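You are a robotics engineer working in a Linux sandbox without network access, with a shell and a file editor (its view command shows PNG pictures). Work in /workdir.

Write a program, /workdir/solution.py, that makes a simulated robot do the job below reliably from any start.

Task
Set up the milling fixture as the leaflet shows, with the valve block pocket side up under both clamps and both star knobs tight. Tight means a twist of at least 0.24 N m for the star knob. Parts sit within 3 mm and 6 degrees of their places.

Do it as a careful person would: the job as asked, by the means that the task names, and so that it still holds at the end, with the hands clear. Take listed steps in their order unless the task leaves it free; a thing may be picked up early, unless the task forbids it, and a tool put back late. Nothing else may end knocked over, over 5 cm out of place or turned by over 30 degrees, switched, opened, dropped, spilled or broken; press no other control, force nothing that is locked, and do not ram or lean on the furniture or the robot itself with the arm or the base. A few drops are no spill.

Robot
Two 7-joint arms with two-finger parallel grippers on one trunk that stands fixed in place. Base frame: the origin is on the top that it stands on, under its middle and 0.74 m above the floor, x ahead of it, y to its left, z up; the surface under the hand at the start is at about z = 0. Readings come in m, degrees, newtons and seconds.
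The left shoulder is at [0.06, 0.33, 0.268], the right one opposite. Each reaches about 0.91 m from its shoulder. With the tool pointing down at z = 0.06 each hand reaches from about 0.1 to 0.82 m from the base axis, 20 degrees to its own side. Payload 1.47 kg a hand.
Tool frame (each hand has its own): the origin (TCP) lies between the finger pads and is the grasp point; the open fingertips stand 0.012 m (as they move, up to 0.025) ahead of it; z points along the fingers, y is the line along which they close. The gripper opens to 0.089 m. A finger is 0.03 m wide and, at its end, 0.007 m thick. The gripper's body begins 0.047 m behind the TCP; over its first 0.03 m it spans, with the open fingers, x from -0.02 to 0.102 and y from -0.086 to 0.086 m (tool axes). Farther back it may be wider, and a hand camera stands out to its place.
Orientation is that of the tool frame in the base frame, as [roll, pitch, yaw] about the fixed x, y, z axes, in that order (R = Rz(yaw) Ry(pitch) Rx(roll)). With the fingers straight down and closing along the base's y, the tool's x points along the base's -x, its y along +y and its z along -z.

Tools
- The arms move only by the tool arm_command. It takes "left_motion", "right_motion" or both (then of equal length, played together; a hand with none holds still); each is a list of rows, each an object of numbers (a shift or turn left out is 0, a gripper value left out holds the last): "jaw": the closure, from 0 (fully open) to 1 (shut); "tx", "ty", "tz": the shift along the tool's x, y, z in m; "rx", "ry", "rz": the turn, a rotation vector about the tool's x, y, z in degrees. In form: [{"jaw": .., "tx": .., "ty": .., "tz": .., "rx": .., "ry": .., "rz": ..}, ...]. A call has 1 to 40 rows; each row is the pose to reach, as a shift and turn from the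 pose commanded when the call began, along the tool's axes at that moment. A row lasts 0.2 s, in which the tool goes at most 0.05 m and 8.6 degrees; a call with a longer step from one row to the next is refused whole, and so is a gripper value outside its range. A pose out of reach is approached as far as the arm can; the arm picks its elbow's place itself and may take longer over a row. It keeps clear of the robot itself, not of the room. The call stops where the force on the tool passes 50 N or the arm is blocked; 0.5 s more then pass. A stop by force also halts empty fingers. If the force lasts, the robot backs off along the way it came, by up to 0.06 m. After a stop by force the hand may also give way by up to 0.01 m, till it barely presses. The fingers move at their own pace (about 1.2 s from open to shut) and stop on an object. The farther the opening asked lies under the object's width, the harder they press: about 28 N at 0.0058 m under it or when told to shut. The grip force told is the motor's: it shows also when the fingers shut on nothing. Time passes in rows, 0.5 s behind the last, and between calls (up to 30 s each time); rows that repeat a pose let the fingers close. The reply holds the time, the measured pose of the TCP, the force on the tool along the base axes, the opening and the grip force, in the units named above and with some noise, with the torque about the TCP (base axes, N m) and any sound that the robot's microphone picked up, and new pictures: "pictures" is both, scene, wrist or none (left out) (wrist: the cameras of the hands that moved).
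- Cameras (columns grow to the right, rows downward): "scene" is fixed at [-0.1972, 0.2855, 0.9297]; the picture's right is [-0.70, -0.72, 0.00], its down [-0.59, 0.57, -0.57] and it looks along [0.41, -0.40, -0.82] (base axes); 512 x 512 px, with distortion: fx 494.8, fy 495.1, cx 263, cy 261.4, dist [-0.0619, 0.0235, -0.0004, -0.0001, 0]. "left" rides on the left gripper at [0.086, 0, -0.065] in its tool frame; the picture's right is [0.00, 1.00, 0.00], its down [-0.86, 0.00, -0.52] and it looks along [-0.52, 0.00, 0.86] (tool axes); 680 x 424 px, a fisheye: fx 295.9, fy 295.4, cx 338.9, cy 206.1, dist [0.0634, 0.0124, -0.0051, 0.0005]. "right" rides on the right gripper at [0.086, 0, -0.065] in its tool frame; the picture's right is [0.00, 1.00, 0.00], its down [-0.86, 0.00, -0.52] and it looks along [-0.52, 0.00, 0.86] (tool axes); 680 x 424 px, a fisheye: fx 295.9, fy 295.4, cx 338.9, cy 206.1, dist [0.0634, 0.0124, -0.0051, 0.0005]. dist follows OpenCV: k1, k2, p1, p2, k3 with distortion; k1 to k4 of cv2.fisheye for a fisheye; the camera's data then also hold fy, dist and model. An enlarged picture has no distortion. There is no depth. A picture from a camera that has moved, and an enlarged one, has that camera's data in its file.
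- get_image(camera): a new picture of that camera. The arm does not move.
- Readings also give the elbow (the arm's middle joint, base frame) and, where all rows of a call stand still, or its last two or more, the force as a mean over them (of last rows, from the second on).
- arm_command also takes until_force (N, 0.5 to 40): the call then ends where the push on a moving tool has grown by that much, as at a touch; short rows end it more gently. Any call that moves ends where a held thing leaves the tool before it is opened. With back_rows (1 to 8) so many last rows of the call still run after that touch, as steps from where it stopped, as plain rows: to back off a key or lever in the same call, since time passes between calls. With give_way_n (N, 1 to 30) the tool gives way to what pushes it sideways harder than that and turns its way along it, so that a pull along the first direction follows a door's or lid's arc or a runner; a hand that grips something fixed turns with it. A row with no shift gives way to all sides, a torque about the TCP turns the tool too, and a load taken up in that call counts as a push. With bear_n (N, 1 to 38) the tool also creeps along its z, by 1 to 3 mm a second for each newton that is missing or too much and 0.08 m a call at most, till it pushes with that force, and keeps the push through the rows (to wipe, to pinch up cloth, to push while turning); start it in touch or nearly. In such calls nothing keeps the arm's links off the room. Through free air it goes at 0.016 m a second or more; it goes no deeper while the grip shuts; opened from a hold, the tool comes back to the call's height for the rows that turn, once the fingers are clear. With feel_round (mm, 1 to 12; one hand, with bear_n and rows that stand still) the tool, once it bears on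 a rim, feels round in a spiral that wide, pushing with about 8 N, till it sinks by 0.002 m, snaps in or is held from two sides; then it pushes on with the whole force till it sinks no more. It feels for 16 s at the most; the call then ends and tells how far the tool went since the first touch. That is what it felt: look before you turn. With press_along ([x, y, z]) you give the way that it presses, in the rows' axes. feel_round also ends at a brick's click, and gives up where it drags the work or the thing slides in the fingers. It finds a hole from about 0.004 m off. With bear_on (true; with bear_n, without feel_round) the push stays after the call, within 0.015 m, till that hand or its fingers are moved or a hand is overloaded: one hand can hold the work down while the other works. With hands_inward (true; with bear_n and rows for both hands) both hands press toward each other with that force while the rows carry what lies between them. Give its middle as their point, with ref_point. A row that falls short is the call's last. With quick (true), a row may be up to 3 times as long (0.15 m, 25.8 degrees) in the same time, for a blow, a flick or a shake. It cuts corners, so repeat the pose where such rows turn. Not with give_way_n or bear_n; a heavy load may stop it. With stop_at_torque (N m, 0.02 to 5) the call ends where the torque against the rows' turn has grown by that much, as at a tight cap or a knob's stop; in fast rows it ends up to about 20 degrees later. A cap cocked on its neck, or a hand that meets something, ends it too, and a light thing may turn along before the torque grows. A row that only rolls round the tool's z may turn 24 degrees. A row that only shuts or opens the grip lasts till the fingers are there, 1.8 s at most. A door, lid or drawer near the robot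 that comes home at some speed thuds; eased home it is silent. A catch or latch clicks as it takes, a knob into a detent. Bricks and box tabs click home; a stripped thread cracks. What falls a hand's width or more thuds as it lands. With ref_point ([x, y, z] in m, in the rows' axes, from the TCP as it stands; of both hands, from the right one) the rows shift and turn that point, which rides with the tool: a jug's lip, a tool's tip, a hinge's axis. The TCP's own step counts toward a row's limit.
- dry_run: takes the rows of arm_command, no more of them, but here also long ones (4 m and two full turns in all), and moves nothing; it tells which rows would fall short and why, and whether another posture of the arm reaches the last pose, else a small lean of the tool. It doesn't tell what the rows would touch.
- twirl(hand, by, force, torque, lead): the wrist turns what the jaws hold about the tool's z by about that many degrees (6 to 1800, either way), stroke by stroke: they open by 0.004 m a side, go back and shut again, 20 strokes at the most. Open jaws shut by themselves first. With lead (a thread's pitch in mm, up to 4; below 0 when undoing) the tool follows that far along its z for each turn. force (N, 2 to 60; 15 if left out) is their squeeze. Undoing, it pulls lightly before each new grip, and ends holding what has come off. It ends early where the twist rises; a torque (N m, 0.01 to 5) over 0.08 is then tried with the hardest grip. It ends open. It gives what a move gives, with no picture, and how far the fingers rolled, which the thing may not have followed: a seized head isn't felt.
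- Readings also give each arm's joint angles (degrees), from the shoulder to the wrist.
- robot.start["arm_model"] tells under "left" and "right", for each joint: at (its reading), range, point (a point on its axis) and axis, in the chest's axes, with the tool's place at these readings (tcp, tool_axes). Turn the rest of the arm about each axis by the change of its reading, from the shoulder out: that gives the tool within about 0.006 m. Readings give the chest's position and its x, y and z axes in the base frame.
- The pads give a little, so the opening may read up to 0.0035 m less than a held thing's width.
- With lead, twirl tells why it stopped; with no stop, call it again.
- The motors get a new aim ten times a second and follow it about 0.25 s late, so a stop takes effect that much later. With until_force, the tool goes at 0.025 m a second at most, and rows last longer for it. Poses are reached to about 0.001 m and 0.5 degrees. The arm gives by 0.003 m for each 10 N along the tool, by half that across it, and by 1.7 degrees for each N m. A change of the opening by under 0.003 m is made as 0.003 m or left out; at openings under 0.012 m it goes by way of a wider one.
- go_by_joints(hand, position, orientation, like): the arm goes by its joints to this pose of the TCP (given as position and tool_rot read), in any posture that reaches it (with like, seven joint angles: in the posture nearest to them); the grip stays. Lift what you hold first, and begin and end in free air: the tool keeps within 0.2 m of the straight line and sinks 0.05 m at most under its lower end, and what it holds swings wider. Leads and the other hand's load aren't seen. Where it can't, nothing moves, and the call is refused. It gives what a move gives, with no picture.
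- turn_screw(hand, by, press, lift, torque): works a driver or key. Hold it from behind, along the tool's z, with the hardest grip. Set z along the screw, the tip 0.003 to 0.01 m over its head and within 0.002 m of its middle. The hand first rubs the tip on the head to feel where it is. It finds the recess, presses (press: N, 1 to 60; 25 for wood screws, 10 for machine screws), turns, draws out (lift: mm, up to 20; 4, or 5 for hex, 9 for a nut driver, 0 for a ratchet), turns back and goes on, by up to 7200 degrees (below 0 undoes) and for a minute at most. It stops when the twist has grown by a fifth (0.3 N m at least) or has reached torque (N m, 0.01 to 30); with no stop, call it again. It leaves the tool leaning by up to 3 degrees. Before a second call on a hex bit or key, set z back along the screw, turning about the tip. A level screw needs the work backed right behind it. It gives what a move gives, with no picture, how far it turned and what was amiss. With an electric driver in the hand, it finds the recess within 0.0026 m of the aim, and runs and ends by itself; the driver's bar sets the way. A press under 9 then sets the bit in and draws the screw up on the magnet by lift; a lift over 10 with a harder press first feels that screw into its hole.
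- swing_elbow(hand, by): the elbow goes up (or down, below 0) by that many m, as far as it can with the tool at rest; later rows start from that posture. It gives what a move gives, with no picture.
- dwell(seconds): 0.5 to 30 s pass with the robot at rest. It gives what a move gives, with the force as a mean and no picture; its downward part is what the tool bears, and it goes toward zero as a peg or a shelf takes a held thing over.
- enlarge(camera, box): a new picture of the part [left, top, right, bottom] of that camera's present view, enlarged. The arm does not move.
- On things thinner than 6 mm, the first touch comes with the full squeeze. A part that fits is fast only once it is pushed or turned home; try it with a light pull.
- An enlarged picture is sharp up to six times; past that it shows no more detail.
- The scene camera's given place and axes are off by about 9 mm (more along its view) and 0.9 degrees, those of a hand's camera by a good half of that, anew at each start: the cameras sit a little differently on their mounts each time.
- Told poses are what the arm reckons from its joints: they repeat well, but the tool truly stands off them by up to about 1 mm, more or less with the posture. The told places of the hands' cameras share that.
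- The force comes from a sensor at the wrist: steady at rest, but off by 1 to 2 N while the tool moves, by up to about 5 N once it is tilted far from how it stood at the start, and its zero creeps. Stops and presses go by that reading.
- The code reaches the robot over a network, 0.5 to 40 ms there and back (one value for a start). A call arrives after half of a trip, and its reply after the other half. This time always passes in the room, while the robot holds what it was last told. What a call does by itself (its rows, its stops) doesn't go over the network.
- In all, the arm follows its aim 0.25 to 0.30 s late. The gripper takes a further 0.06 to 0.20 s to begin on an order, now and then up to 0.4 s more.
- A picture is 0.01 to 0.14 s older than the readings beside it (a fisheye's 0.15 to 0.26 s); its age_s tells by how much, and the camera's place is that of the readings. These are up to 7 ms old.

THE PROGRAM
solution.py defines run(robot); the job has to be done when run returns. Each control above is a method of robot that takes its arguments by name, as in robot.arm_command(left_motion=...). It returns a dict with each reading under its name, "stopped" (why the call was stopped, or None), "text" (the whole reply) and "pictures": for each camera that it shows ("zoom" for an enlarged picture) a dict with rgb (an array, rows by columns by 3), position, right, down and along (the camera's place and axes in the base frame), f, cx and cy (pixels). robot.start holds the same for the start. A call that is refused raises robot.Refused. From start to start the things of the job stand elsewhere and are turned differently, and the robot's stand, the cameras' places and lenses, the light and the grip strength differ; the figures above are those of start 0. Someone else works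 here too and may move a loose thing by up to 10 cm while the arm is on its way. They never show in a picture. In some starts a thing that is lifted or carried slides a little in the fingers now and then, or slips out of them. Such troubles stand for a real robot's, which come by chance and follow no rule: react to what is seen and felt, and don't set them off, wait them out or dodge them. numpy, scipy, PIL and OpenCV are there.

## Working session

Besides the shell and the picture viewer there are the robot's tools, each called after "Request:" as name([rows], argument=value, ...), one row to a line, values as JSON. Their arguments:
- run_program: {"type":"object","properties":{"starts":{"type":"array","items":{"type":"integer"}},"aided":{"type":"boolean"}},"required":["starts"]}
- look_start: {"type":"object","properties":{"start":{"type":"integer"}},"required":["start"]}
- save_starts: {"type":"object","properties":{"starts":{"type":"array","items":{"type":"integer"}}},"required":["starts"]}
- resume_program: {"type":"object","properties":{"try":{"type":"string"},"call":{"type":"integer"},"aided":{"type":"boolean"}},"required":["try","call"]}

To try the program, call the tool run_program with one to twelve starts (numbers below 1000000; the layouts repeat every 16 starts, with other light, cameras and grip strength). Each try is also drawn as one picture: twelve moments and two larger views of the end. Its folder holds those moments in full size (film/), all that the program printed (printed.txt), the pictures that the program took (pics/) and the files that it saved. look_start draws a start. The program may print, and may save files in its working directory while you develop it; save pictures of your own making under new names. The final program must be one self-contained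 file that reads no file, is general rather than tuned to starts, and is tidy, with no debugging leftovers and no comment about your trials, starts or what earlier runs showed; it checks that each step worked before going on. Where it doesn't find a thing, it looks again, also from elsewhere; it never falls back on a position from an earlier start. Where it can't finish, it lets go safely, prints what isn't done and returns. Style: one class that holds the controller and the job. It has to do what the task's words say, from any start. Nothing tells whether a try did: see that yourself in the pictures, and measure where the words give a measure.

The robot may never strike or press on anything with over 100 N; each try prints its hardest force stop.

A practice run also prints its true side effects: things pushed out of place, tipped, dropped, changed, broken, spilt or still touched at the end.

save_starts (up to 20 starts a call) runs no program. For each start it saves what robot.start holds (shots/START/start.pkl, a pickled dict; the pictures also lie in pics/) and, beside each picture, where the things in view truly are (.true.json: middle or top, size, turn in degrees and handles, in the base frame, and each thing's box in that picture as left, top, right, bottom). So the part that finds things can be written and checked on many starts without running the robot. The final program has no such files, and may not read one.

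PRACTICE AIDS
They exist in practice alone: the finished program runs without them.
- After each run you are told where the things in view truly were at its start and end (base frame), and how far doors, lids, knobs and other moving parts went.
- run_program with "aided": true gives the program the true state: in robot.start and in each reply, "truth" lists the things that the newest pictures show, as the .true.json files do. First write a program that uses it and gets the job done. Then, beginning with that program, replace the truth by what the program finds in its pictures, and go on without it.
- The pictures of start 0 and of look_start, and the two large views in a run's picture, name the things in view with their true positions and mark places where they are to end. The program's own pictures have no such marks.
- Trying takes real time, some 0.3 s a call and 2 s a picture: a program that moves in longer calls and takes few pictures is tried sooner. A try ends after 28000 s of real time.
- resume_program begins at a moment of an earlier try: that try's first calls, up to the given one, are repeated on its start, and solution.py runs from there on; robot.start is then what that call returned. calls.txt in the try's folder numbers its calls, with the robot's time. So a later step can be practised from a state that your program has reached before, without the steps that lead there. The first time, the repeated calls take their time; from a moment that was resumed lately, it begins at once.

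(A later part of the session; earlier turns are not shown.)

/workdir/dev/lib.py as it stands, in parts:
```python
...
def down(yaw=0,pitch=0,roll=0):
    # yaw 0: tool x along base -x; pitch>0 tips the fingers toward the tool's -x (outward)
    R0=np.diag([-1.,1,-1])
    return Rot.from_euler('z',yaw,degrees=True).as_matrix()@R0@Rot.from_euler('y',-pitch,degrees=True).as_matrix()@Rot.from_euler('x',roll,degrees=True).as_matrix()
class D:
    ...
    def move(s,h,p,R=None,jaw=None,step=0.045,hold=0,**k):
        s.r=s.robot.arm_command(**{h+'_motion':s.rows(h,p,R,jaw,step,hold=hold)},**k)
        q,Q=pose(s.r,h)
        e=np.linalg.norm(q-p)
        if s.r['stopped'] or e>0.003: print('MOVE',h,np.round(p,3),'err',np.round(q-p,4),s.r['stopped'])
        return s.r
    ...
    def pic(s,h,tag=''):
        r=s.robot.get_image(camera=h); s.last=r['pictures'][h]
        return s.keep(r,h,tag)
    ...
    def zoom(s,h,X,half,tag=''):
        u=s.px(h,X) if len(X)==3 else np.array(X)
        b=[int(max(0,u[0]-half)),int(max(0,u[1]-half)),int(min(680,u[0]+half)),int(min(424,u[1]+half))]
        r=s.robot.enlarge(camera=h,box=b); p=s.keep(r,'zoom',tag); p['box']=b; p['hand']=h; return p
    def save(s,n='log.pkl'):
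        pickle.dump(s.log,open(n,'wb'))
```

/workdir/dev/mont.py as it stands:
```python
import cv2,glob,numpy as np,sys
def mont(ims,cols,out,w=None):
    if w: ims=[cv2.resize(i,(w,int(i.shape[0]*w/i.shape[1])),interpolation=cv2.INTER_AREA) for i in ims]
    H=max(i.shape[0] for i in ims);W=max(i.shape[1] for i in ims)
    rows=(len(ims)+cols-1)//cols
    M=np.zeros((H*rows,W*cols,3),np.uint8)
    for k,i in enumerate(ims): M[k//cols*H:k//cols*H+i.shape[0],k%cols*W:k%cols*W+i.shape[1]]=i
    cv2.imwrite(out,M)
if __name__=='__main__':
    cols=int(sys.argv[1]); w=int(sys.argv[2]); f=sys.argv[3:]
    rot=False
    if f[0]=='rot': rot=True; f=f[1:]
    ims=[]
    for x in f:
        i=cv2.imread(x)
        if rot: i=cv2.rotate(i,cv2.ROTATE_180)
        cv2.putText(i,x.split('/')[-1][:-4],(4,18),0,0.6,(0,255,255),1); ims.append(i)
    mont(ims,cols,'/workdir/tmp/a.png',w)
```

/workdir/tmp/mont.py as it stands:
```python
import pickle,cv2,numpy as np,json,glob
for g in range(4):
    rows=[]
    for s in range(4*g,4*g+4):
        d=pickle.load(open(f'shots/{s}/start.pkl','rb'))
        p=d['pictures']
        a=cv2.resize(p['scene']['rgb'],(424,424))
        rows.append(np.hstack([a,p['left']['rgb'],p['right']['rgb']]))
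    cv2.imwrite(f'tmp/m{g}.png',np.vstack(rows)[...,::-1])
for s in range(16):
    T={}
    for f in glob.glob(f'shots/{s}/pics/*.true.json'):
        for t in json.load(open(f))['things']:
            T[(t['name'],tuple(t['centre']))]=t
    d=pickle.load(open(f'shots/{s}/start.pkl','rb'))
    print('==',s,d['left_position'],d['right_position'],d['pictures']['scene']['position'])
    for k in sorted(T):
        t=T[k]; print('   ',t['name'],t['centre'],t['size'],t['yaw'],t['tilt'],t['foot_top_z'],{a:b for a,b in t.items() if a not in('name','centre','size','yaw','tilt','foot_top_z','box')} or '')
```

View /workdir/tmp/a.png

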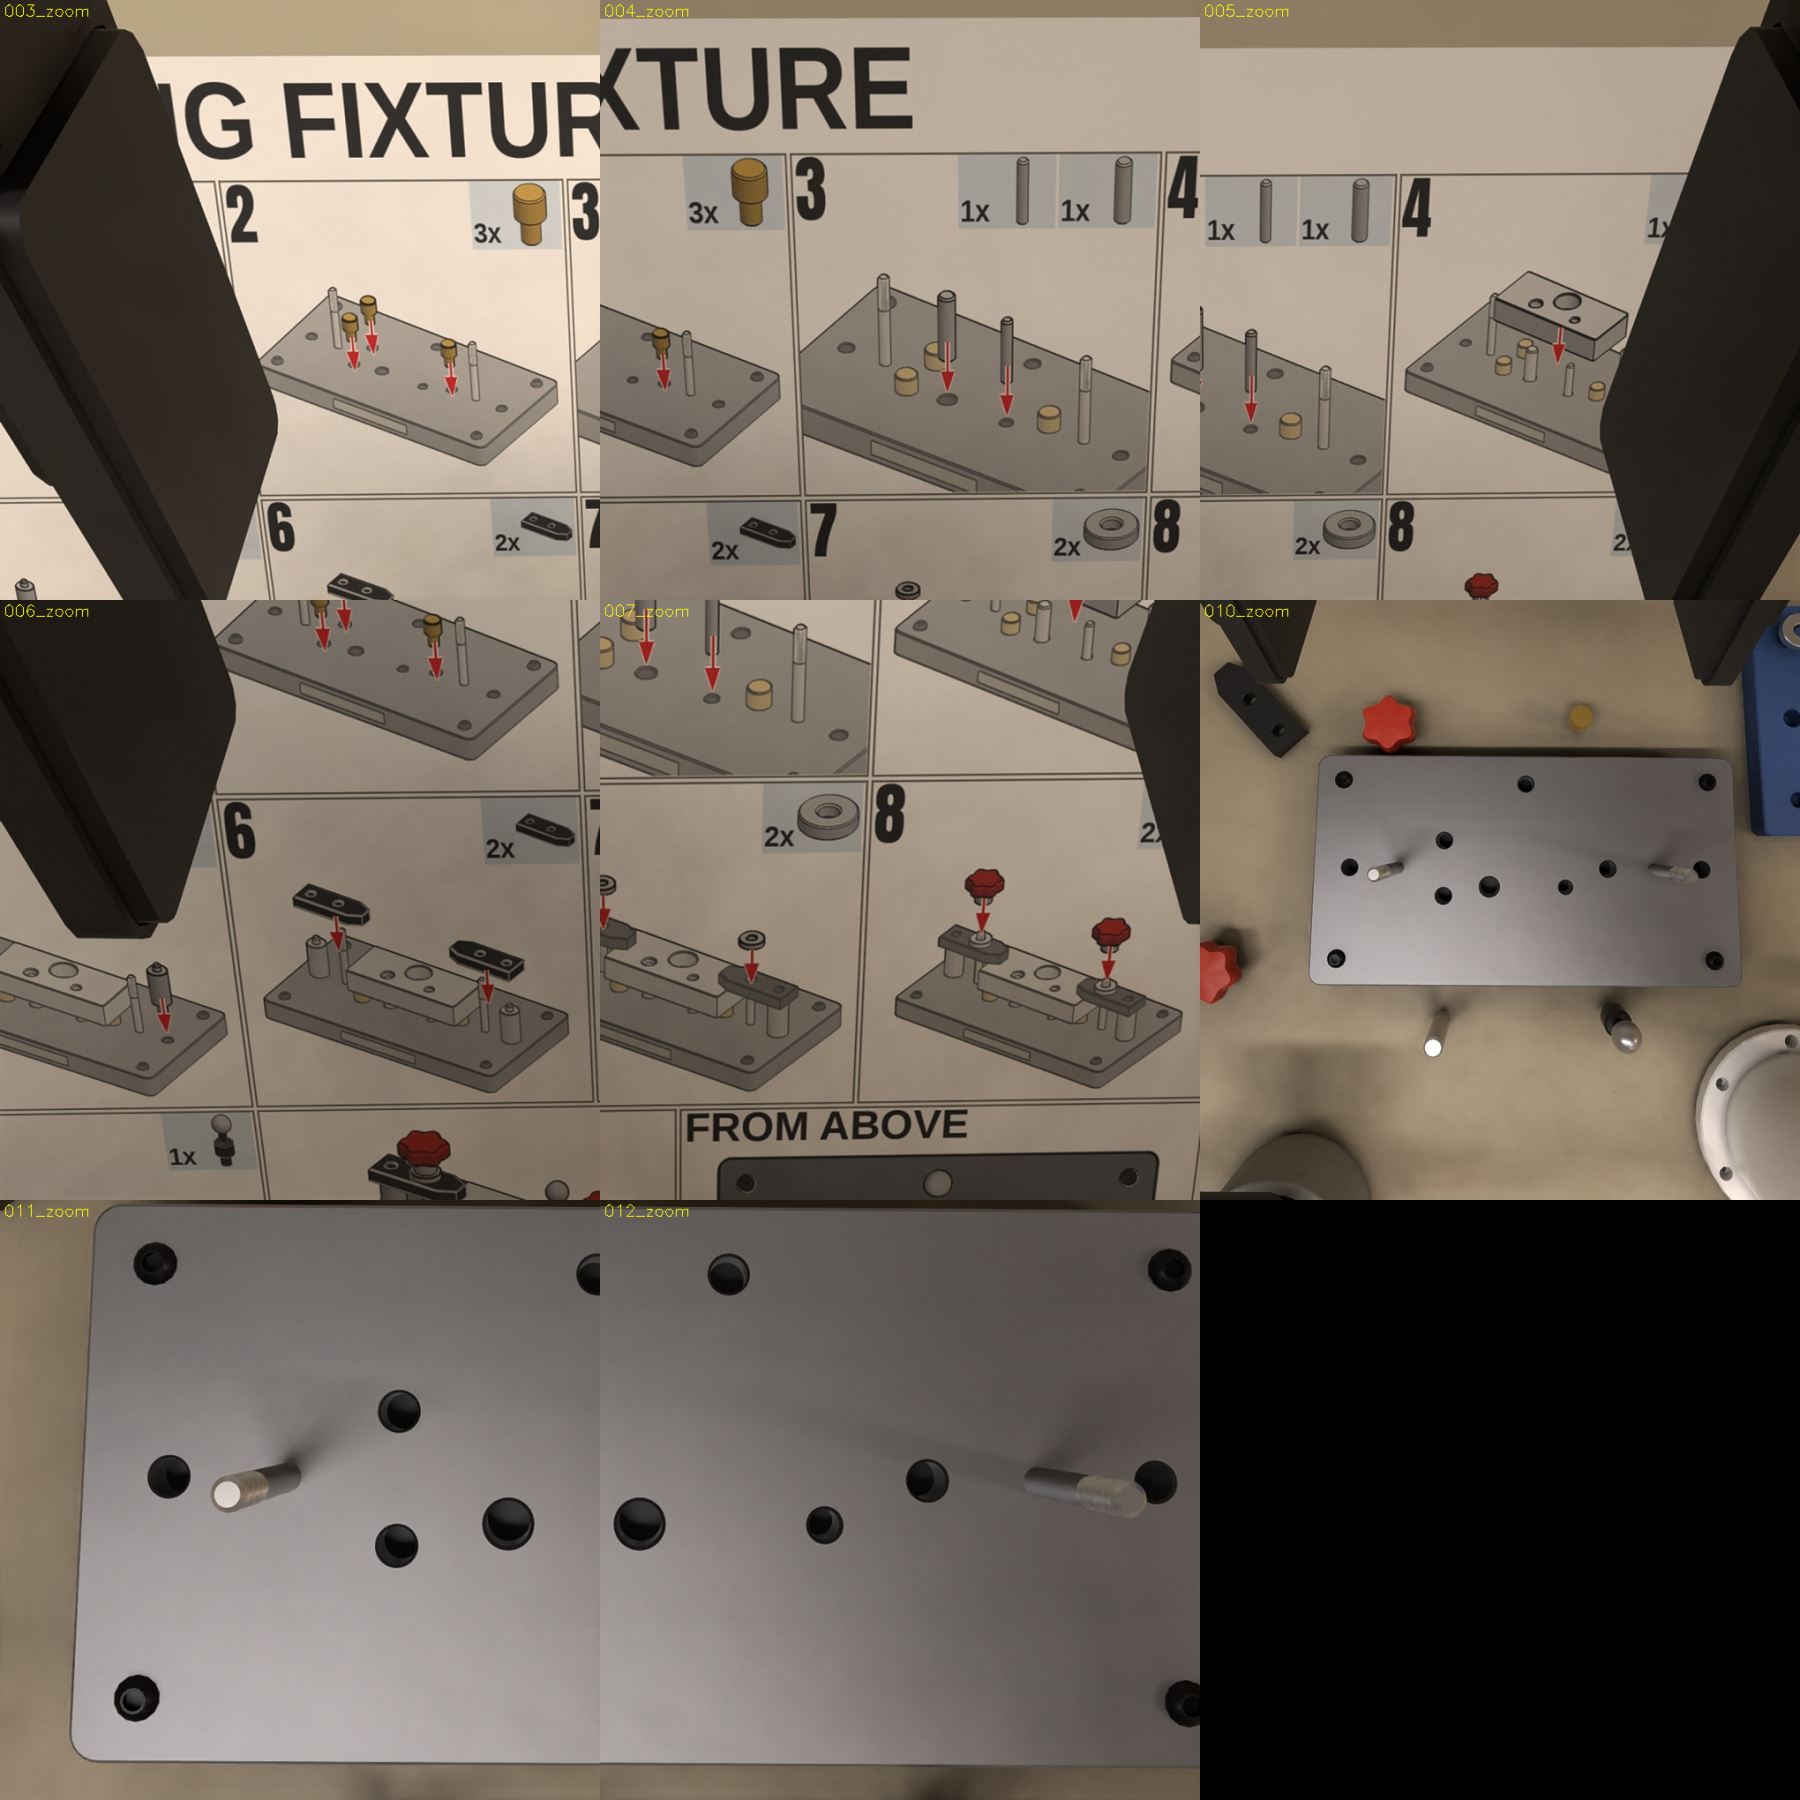

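```bash
cd /workdir; python3 - <<'E'
import pickle,cv2,numpy as np,sys
sys.path.insert(0,'dev')
from mont import mont
ims=[]
for s in range(4,16):
    d=pickle.load(open(f'shots/{s}/start.pkl','rb'))
    i=d['pictures']['scene']['rgb'][...,::-1].copy(); cv2.putText(i,str(s),(4,22),0,0.8,(0,255,255),2); ims.append(i)
mont(ims,4,'tmp/a.png',460)
E
```

```text
(no output)
```

View /workdir/tmp/a.png

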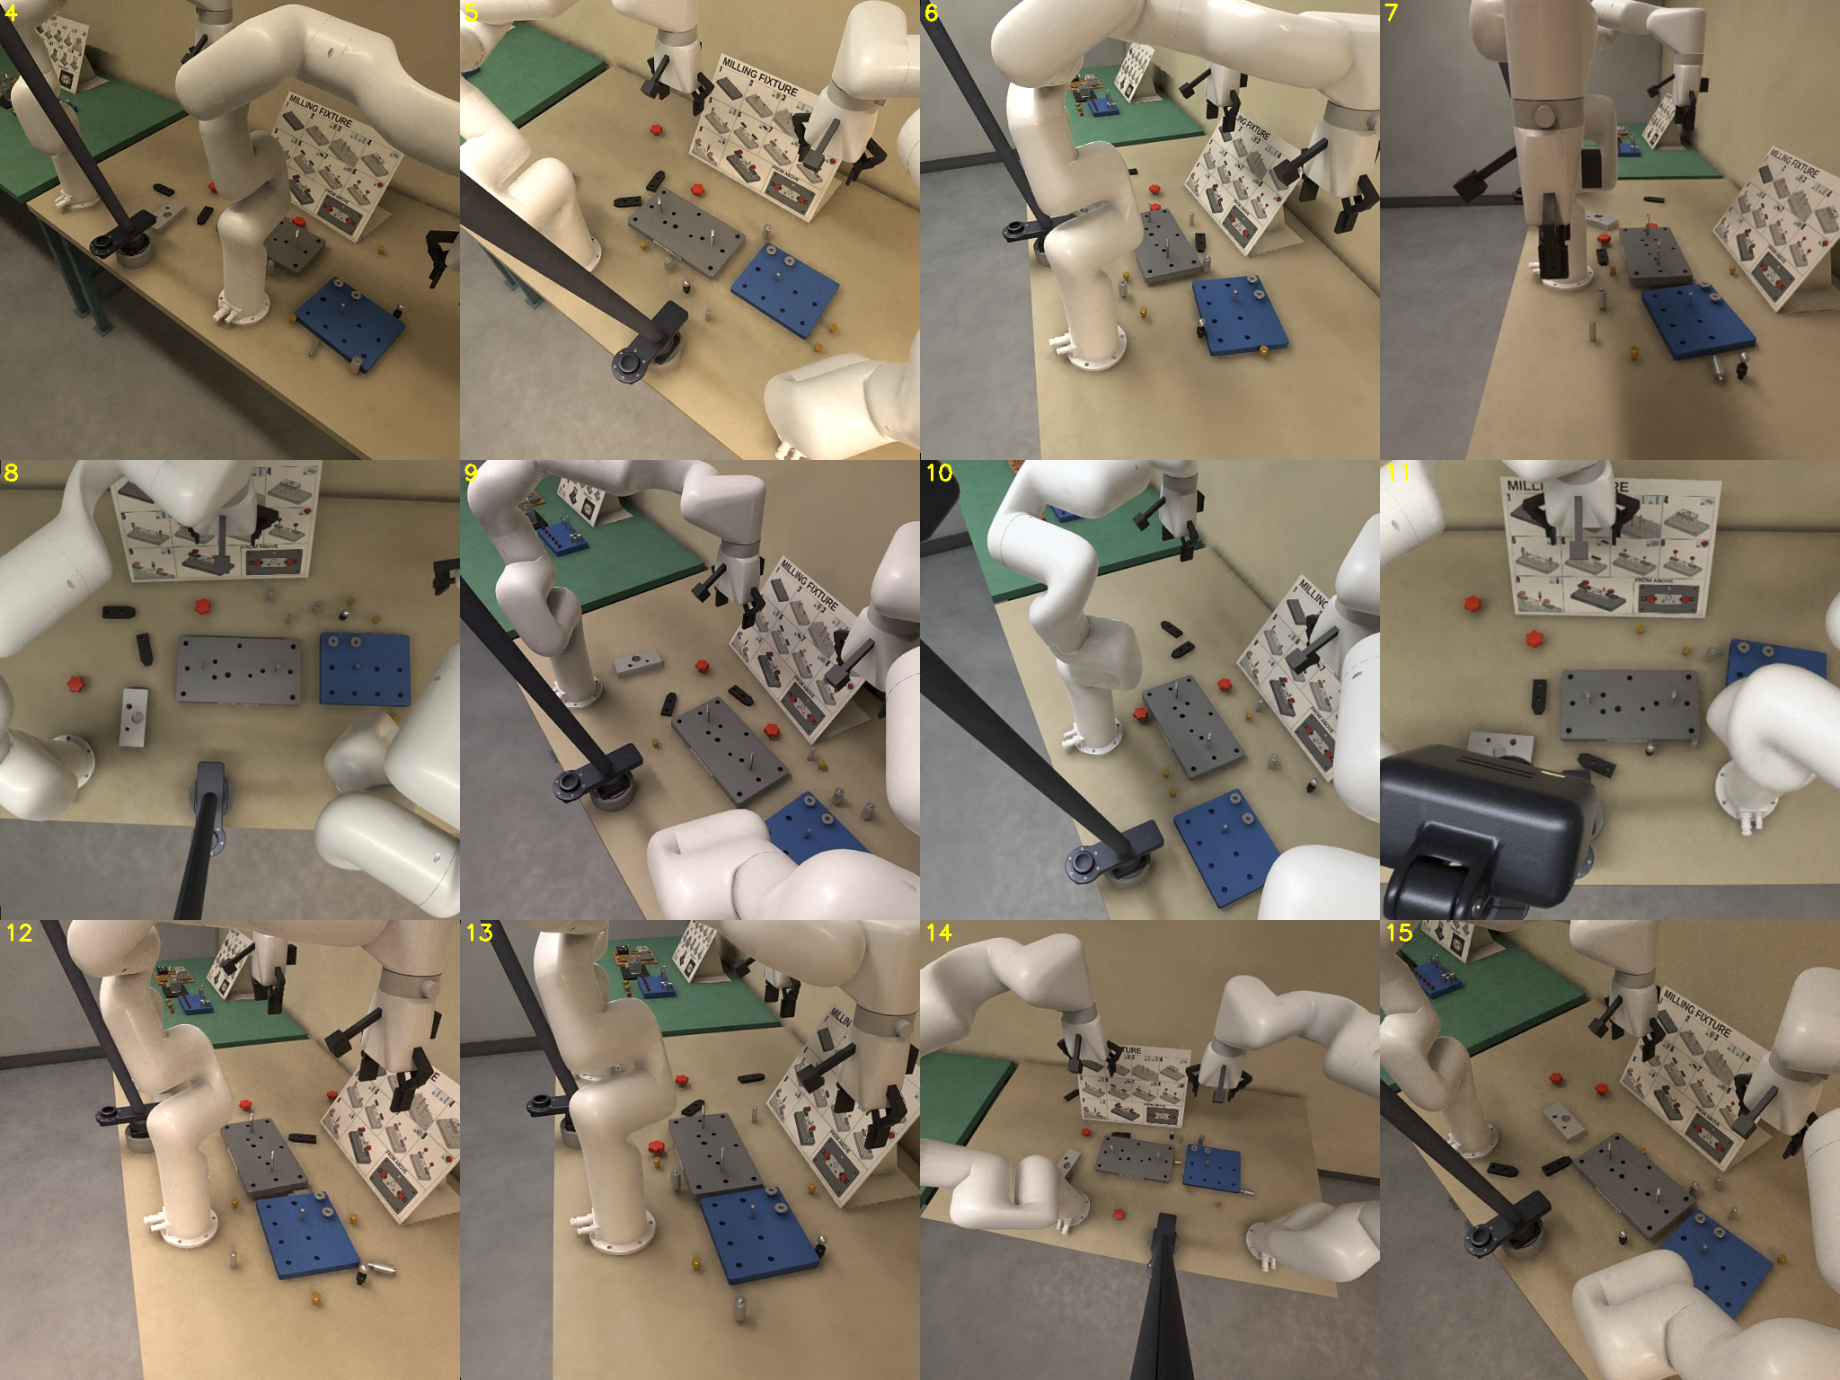

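```bash
cd /workdir; cat >> dev/lib.py <<'E'
    def aim(s,h,X,dist,yaw=0,pitch=-25,roll=0,**k):
        R=down(yaw,pitch,roll); a=R@np.array([-0.517,0,0.856]); C=np.array(X)-a*dist
        p=C-R@np.array([0.086,0,-0.065])
        return s.move(h,p,R,hold=2,**k)
E
cat > dev/e2.py <<'E'
def run(robot):
    d=D(robot); P=[0.225,-0.135,0.02]
    for h in ('left','right'):
        for yaw,pitch,roll,dist in [(0,-25,0,.28),(0,-5,0,.24),(-50,-20,0,.25),(50,-20,0,.25),(90 if h=='right' else -90,-10,0,.25),(0,-30,15,.22),(0,-30,-15,.22)]:
            d.aim(h,P,dist,yaw,pitch,roll)
            d.pic(h,'plate'); d.zoom(h,P,190,'plate')
        if h=='left':
            for n,X,yaw in [('block',[0.196,0.205,0.012],20),('clamp',[0.344,0.045,0.006],0),('knob',[0.161,0.059,0.014],-60)]:
                d.move(h,[0.25,0.05,0.22],down(0,0))
                d.aim(h,X,.21,yaw,-25); d.zoom(h,X,120 if n=='block' else 75,n)
                d.aim(h,X,.19,yaw,10); d.zoom(h,X,120 if n=='block' else 75,n)
            d.move(h,[0.3,0.3,0.3],down(0,0))
    h='right'
    for n,X,yaw in [('button',[0.334,-0.189,0.013],90),('ball',[0.131,-0.21,0.027],100),('pin',[0.124,-0.093,0.023],100),('washer',[0.394,-0.39,0.032],0),('thin',[0.336,-0.391,0.029],0),('post',[0.464,-0.465,0.01],-20)]:
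        d.aim(h,X,.23,yaw,25); d.zoom(h,X,56,n)
    X=[0.336,-0.417,0.026]
    for yaw in (0,50,-40):
        d.aim(h,X,.26,yaw,-22); d.zoom(h,X,150,'holder')
    d.save()
E
cat dev/lib.py dev/e2.py > solution.py
```

```text
(no output)
```

Request:
run_program(starts=[0])

```text
start 0: the program ran to its end; ended at 73 s after 76 calls; force stops 0; side effects: none; picture: runs/005_start0/film.png
truly, at the start (base frame, m): rest button middle [0.334, -0.189, 0.013], turned 49.0 degrees; rest button middle [0.107, -0.552, 0.013], turned 30.0 degrees; rest button middle [0.407, -0.529, 0.013], turned -77.0 degrees; thick locating pin middle [0.124, -0.093, 0.023], turned -91.0 degrees; thin locating pin middle [0.336, -0.391, 0.029], turned -89.0 degrees; tooling ball middle [0.131, -0.21, 0.027], turned 47.0 degrees; valve block middle [0.196, 0.205, 0.012], turned -41.0 degrees; heel post middle [0.464, -0.465, 0.01], turned -105.0 degrees; strap clamp middle [0.344, 0.045, 0.006], turned -136.0 degrees; thick washer middle [0.394, -0.338, 0.032], turned -89.0 degrees; heel post middle [0.143, -0.401, 0.028], turned -108.0 degrees; strap clamp middle [0.36, 0.168, 0.006], turned 47.0 degrees; thick washer middle [0.394, -0.39, 0.032], turned -89.0 degrees; star knob middle [0.328, -0.055, 0.014], turned 31.0 degrees; star knob middle [0.161, 0.059, 0.014], turned -13.0 degrees; fixture parts holder middle [0.336, -0.417, 0.017], turned -89.0 degrees
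truly, at the end (base frame, m): rest button middle [0.334, -0.189, 0.013], turned 49.0 degrees; rest button middle [0.107, -0.552, 0.013], turned 30.0 degrees; rest button middle [0.407, -0.529, 0.013], turned -77.0 degrees; thick locating pin middle [0.124, -0.093, 0.023], turned -91.0 degrees; thin locating pin middle [0.336, -0.391, 0.029], turned -89.0 degrees; tooling ball middle [0.131, -0.21, 0.027], turned 47.0 degrees; valve block middle [0.196, 0.205, 0.012], turned -41.0 degrees; heel post middle [0.464, -0.465, 0.01], turned -105.0 degrees; strap clamp middle [0.344, 0.045, 0.006], turned -136.0 degrees; thick washer middle [0.394, -0.338, 0.032], turned -89.0 degrees; heel post middle [0.143, -0.401, 0.028], turned -108.0 degrees; strap clamp middle [0.36, 0.168, 0.006], turned 47.0 degrees; thick washer middle [0.394, -0.39, 0.032], turned -89.0 degrees; star knob middle [0.328, -0.055, 0.014], turned 31.0 degrees; star knob middle [0.161, 0.059, 0.014], turned -13.0 degrees; fixture parts holder middle [0.336, -0.417, 0.017], turned -89.0 degrees
MOVE right [ 0.232 -0.143  0.175] err [-0.0273  0.0077 -0.0097] None
MOVE right [ 0.146 -0.294  0.133] err [ 0.061   0.0073 -0.005 ] None
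MOVE right [ 0.139 -0.177  0.129] err [ 0.0675 -0.1096 -0.0002] None
MOVE right [ 0.308 -0.39   0.138] err [-0.0701  0.0707 -0.0066] None
MOVE right [ 0.25  -0.391  0.135] err [-0.0123  0.0719 -0.0036] None
MOVE right [ 0.384 -0.436  0.116] err [-0.1446  0.1163  0.0151] None
```

```bash
cd /workdir; python3 - <<'E'
import pickle,cv2,numpy as np,sys
sys.path.insert(0,'dev')
from mont import mont
L=pickle.load(open('runs/005_start0/log.pkl','rb'))
ims=[]
for k,p in enumerate(L):
    if p['tag']!='plate':
        i=cv2.rotate(p['rgb'][...,::-1],cv2.ROTATE_180); cv2.putText(i,f"{k} {p['tag']}",(4,22),0,0.8,(0,255,255),2); ims.append(i)
        print(k,p['tag'],p['read']['right_joint angles'],p['read']['right_elbow'])
mont(ims,4,'tmp/a.png',480)
E
```

```text
Traceback (most recent call last):
  File "<stdin>", line 9, in <module>
KeyError: 'right_joint angles'
```

View /workdir/tmp/a.png

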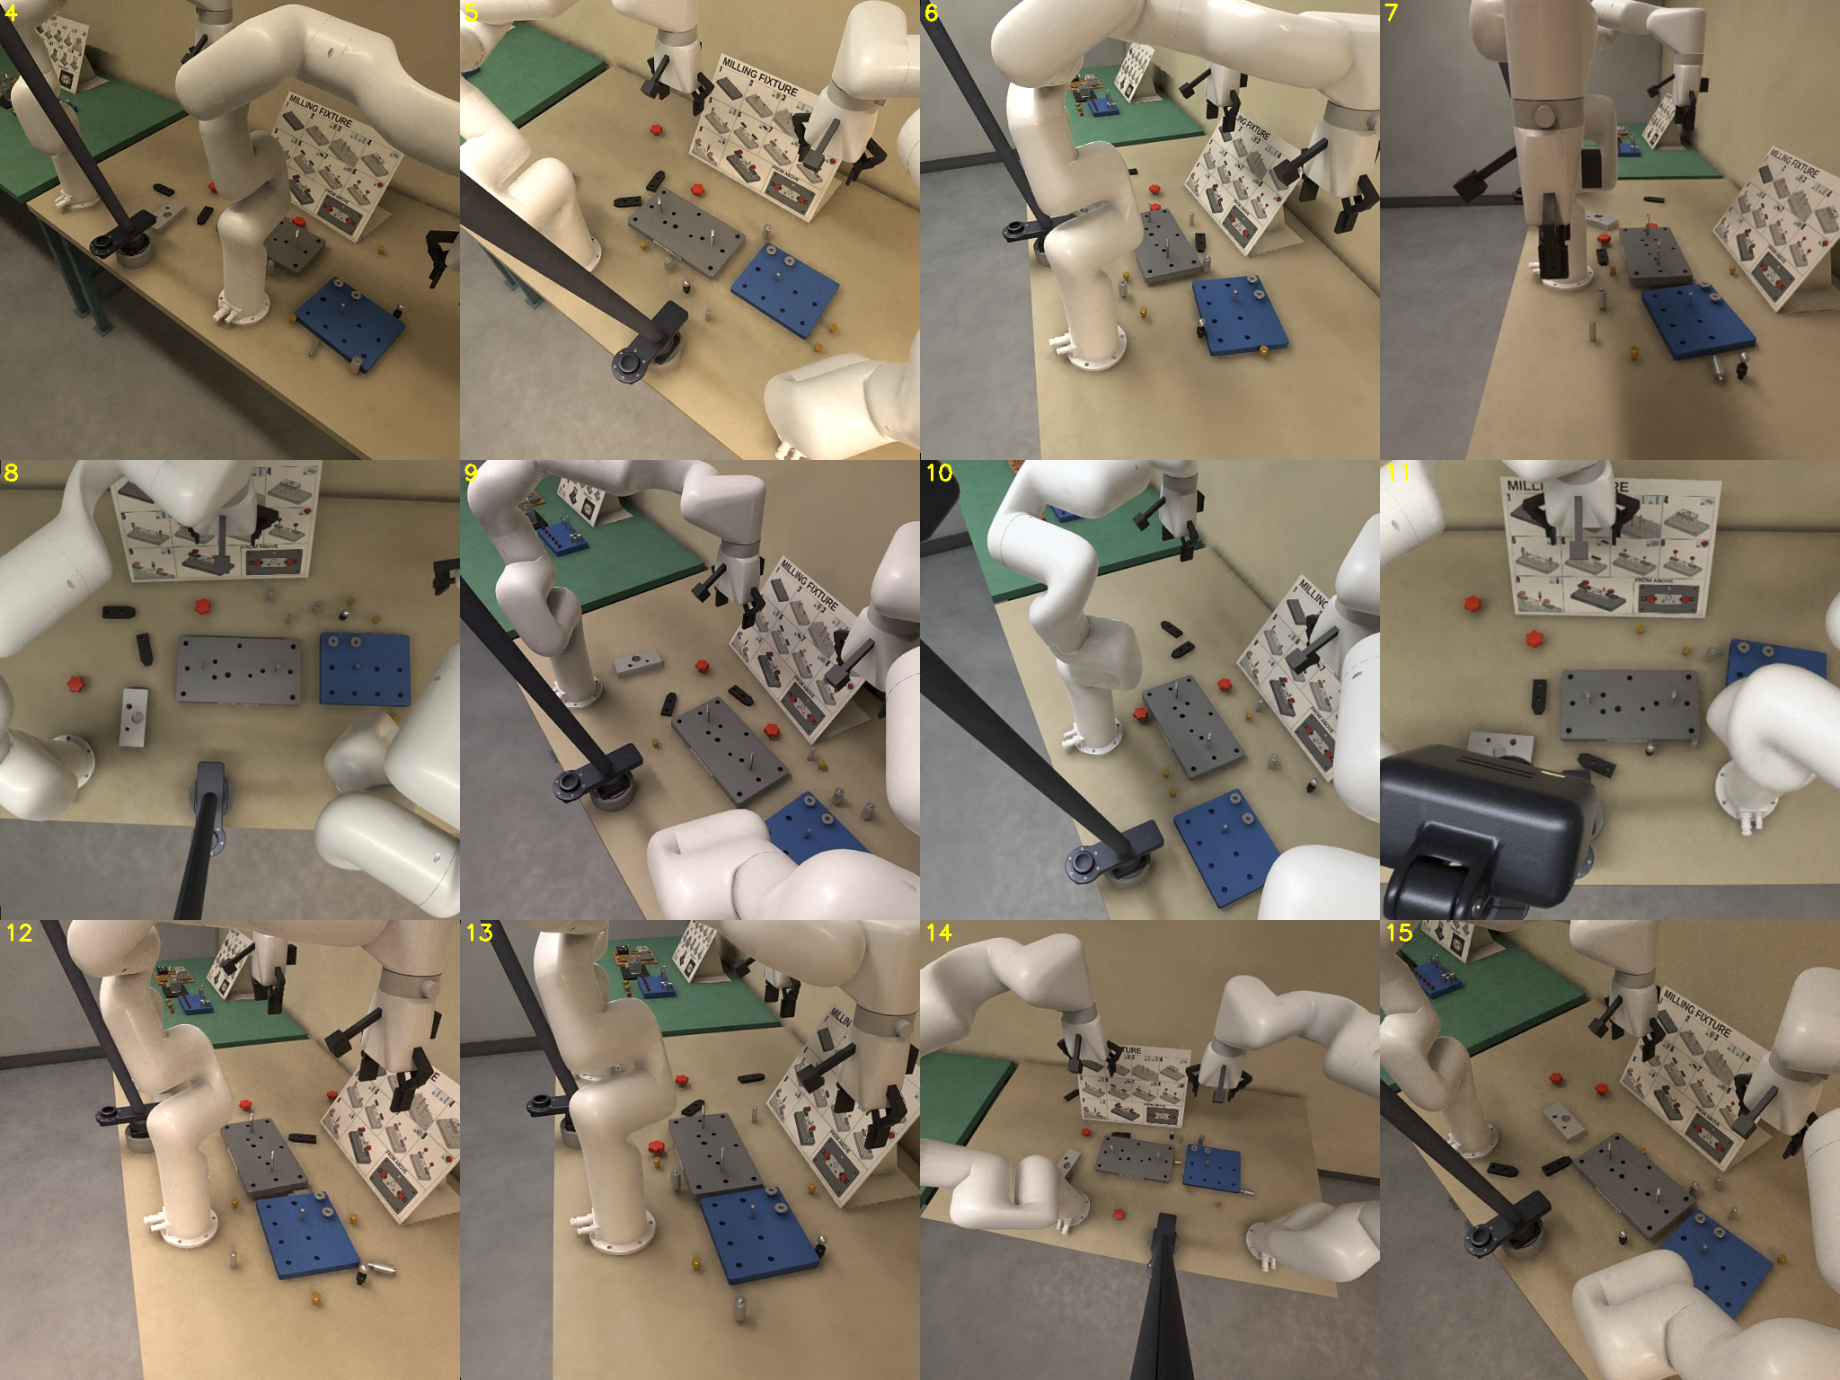

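```bash
cd /workdir; python3 - <<'E'
import pickle,cv2,numpy as np,sys
sys.path.insert(0,'dev')
from mont import mont
L=pickle.load(open('runs/005_start0/log.pkl','rb'))
print(L[0]['read'].keys(),L[1]['read'].keys())
ims=[]
for k,p in enumerate(L):
    if p['tag']!='plate':
        i=cv2.rotate(p['rgb'][...,::-1],cv2.ROTATE_180); cv2.putText(i,f"{k} {p['tag']}",(4,22),0,0.8,(0,255,255),2); ims.append(i)
mont(ims,4,'tmp/b.png',440)
E
```

```text
dict_keys(['stopped', 'taken']) dict_keys(['stopped', '1.39 times; it has an f, cx and cy of its own'])
```

View /workdir/tmp/b.png

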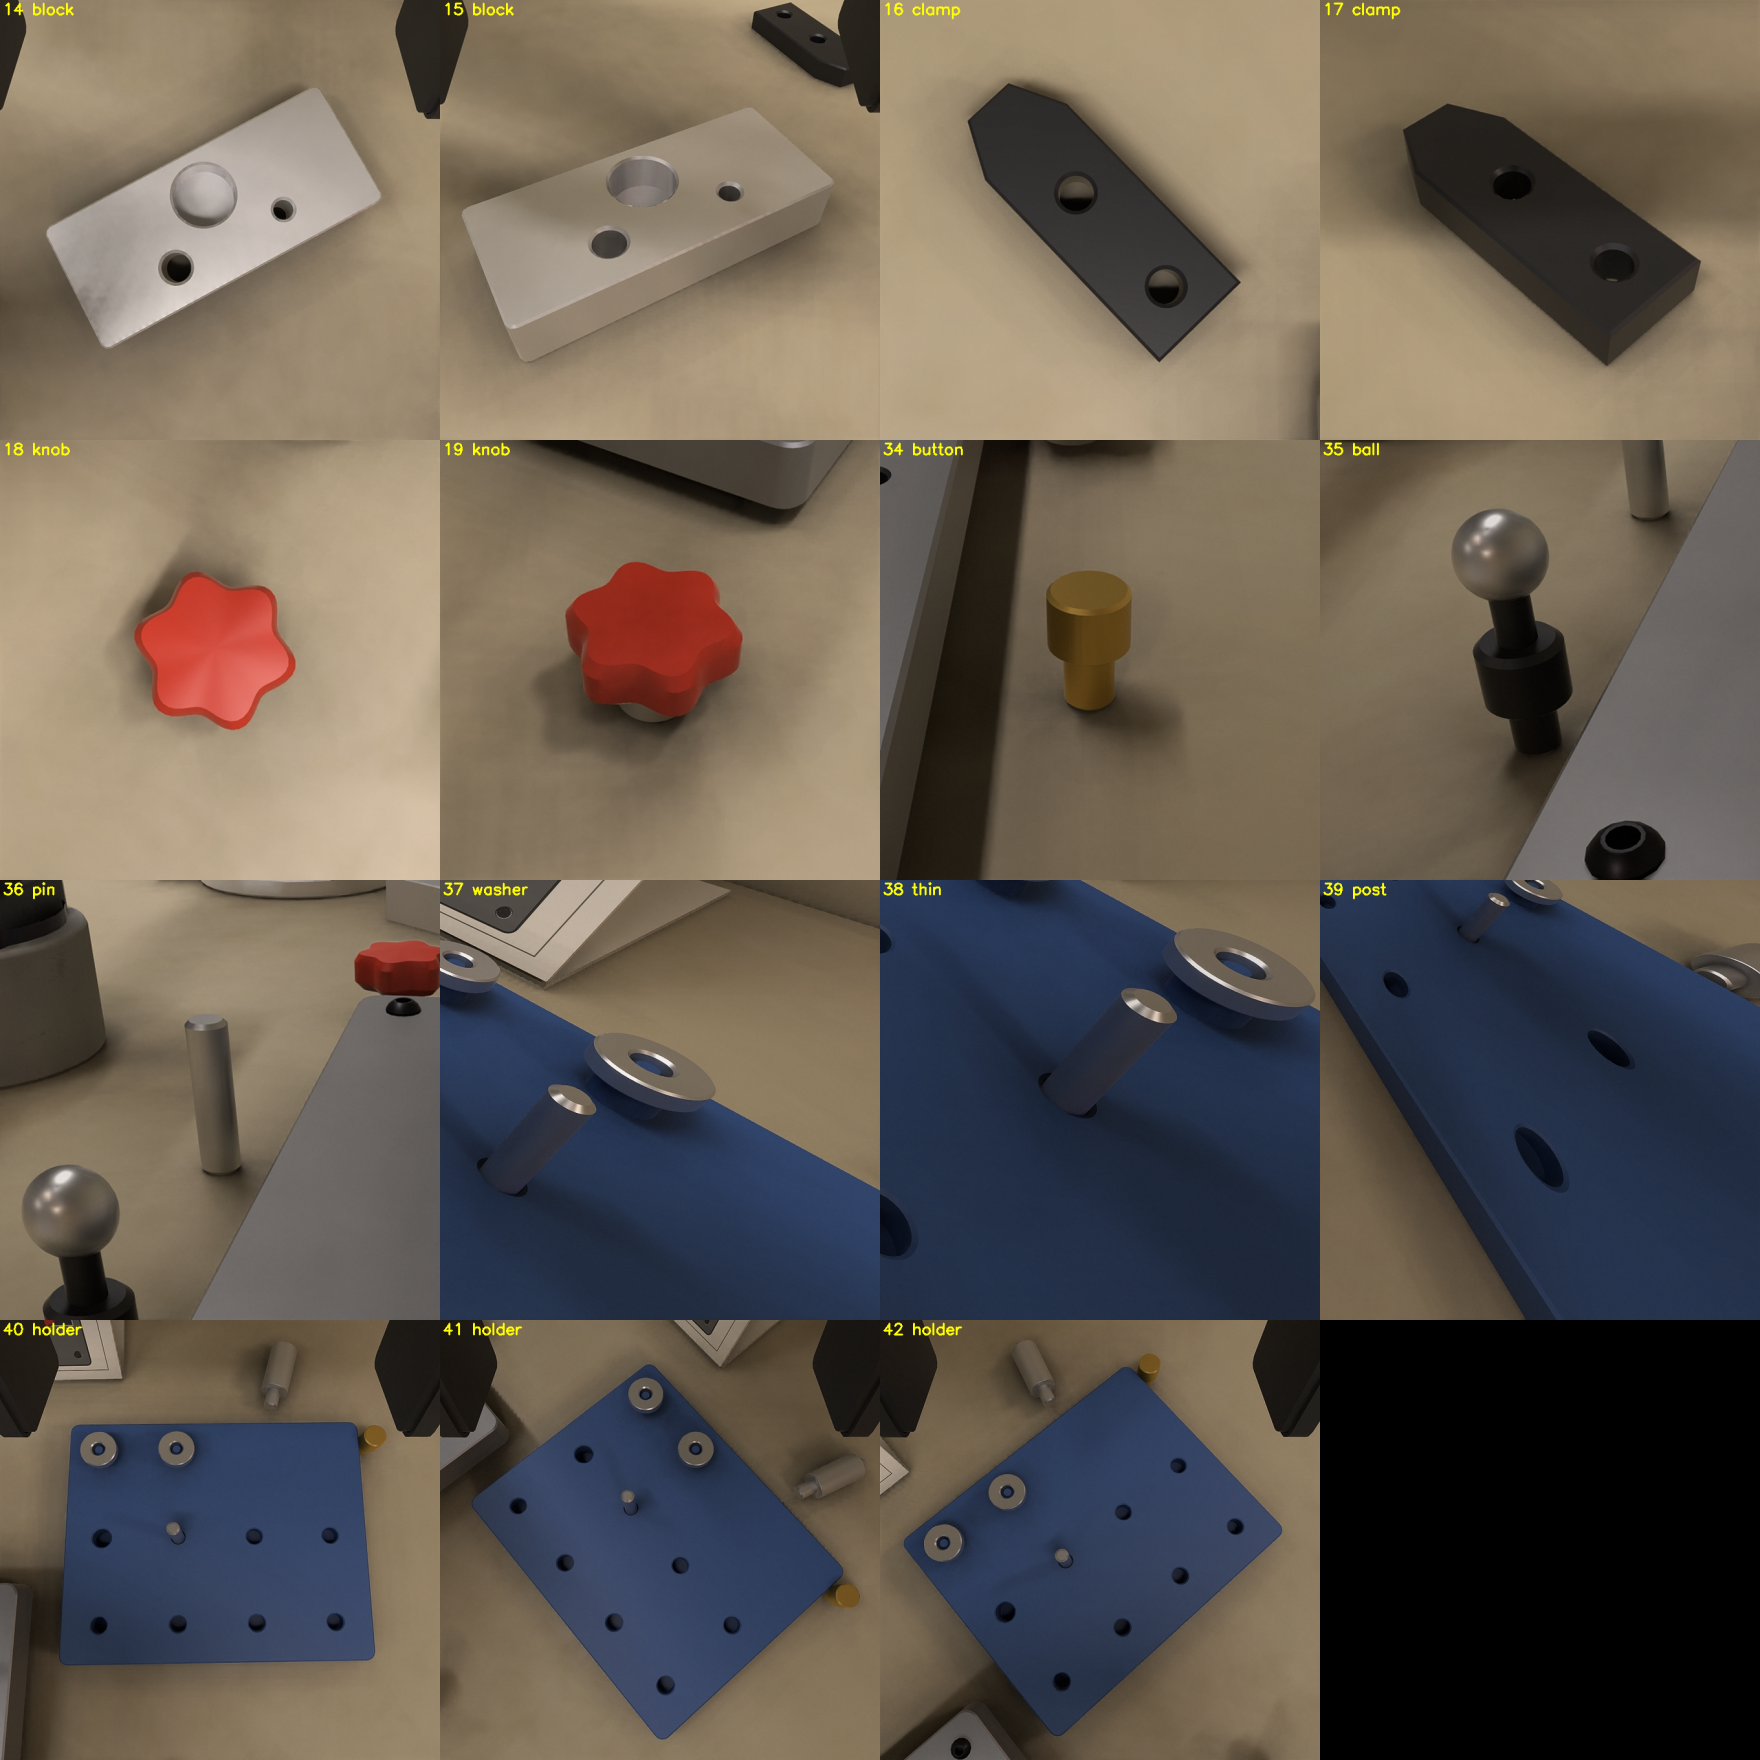

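```bash
cd /workdir; cat > dev/geo.py <<'E'
import numpy as np, cv2, pickle
from scipy.spatial.transform import Rotation as Rot
from scipy.ndimage import map_coordinates
def campose(p,d=np.zeros(6)):
    A=np.array([p['right'],p['down'],p['along']],float).T
    U,_,V=np.linalg.svd(A); A=U@V
    return np.array(p['position'])+A@d[:3], A@Rot.from_rotvec(d[3:]).as_matrix()
def proj(p,X,d=np.zeros(6)):
    C,A=campose(p,d); v=(np.asarray(X)-C)@A
    if p.get('model')=='fisheye':
        n=np.hypot(v[...,0],v[...,1])+1e-12; th=np.arctan2(n,v[...,2]); k=p['dist']
        td=th*(1+k[0]*th**2+k[1]*th**4+k[2]*th**6+k[3]*th**8)
        return np.stack([p['cx']+p['f']*td*v[...,0]/n,p['cy']+p['fy']*td*v[...,1]/n],-1)
    return np.stack([p['cx']+p['f']*v[...,0]/v[...,2],p['cy']+p['f']*v[...,1]/v[...,2]],-1)
def back(p,u,z,d=np.zeros(6)):
    C,A=campose(p,d); u=np.asarray(u,float)
    r=np.stack([(u[...,0]-p['cx'])/p['f'],(u[...,1]-p['cy'])/p['f'],np.ones(u.shape[:-1])],-1)@A.T
    return C+r*((z-C[2])/r[...,2])[...,None]
def ortho(p,c,half,res,z,d=np.zeros(6),yaw=0):
    n=int(2*half/res); g=(np.arange(n)-n/2)*res
    a,b=np.meshgrid(-g,-g,indexing='ij')
    cs,sn=np.cos(yaw),np.sin(yaw)
    X=np.stack([c[0]+cs*a-sn*b,c[1]+sn*a+cs*b,np.full_like(a,z)],-1)
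    u=proj(p,X,d).astype(np.float32)
    return cv2.remap(p['rgb'],u[...,0],u[...,1],cv2.INTER_CUBIC),X
E
cat > tmp/ba.py <<'E'
import sys; sys.path.insert(0,'dev')
from geo import *
from scipy.optimize import least_squares
L=pickle.load(open('runs/005_start0/log.pkl','rb'))
V=[p for p in L if p['tag']=='plate' and 'box' in p]
def blobs(p):
    g=cv2.cvtColor(p['rgb'],cv2.COLOR_RGB2GRAY).astype(np.float32)
    bg=cv2.morphologyEx(cv2.GaussianBlur(g,(0,0),1),cv2.MORPH_CLOSE,cv2.getStructuringElement(2,(41,41)))
    m=(g<0.6*bg).astype(np.uint8)
    cs,_=cv2.findContours(m,cv2.RETR_EXTERNAL,cv2.CHAIN_APPROX_NONE); out=[]
    for c in cs:
        if len(c)<20: continue
        X=back(p,c[:,0],0.025)[:,:2]
        A=np.c_[2*X,np.ones(len(X))]; s=np.linalg.lstsq(A,(X**2).sum(1),rcond=None)[0]; r=np.sqrt(s[2]+s[0]**2+s[1]**2)
        e=np.std(np.linalg.norm(X-s[:2],axis=1))
        if 0.004<r<0.009 and e<0.0004:
            # subpixel
            a=np.linspace(0,2*np.pi,48,endpoint=False); D=np.c_[np.cos(a),np.sin(a)]; rr=np.linspace(r-0.001,r+0.002,31)
            P=s[:2]+rr[None,:,None]*D[:,None]; u=proj(p,np.dstack([P,np.full(P.shape[:2],0.025)]))
            v=map_coordinates(g,[u[...,1],u[...,0]],order=3,mode='nearest'); gr=np.gradient(v,axis=1); k=gr.argmax(1)
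            w=np.clip(gr-0.6*gr.max(1,keepdims=True),0,None); R=(w*rr).sum(1)/w.sum(1)
            X=s[:2]+R[:,None]*D
            A=np.c_[2*X,np.ones(len(X))]; s=np.linalg.lstsq(A,(X**2).sum(1),rcond=None)[0]; r=np.sqrt(s[2]+s[0]**2+s[1]**2)
            e=np.std(np.linalg.norm(X-s[:2],axis=1))
            out.append((s[0],s[1],r,e))
    return np.array(out)
B=[blobs(p) for p in V]
np.set_printoptions(precision=4,suppress=True,linewidth=150)
print(B[0])
pickle.dump(B,open('tmp/B.pkl','wb'))
ref=[]
for b in B[:7]:
    for x in b:
        if not any(np.hypot(*(x[:2]-r))<0.010 for r in ref) and 0.15<x[0]<0.32 and -0.29<x[1]<0.01: ref.append(x[:2])
ref=np.array(ref); print(ref)
obs=[]
for i,(p,b) in enumerate(zip(V,B)):
    for x in b:
        dd=np.linalg.norm(ref-x[:2],axis=1); j=dd.argmin()
        if dd[j]<0.012 and x[3]<0.00015: obs.append((i,j,proj(p,[x[0],x[1],0.025]),x[2]))
for hand in ('left','right'):
    O=[o for o in obs if V[o[0]]['hand']==hand]
    def f(x):
        P=x[6:].reshape(-1,3)
        return np.concatenate([proj(V[i],P[j],x[:6])-u for i,j,u,_ in O]+[(P[:,2]-0.025)*1])
    s=least_squares(f,np.r_[np.zeros(6),np.c_[ref,np.full(len(ref),0.025)].ravel()],loss='soft_l1',f_scale=0.5,x_scale=1e-3)
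    print(hand,len(O),'rms',np.sqrt(np.mean(s.fun**2)),s.x[:3]*1e3,np.degrees(s.x[3:6]))
    P=s.x[6:].reshape(-1,3)
    for j in range(len(P)): print(j,P[j]*1e3,sum(o[1]==j for o in O),np.median([o[3] for o in O if o[1]==j] or [0])*2e3)
    r=s.fun[:2*len(O)].reshape(-1,2)
    for i in set(o[0] for o in O): print(i,r[[o[0]==i for o in O]].mean(0),r[[o[0]==i for o in O]].std(0))
    pickle.dump(s.x,open(f'tmp/ba_{hand}.pkl','wb'))
E
python3 tmp/ba.py
```

```text
 ** On entry to DLASCL parameter number  4 had an illegal value
 ** On entry to DLASCL parameter number  4 had an illegal value/workdir/tmp/ba.py:21: RuntimeWarning: invalid value encountered in divide
  w=np.clip(gr-0.6*gr.max(1,keepdims=True),0,None); R=(w*rr).sum(1)/w.sum(1)
Traceback (most recent call last):
  File "/workdir/tmp/ba.py", line 27, in <module>
    B=[blobs(p) for p in V]
       ~~~~~^^^
  File "/workdir/tmp/ba.py", line 23, in blobs
    A=np.c_[2*X,np.ones(len(X))]; s=np.linalg.lstsq(A,(X**2).sum(1),rcond=None)[0]; r=np.sqrt(s[2]+s[0]**2+s[1]**2)
                                    ~~~~~~~~~~~~~~~^^^^^^^^^^^^^^^^^^^^^^^^^^^^
numpy.linalg.LinAlgError: SVD did not converge in Linear Least Squares
```

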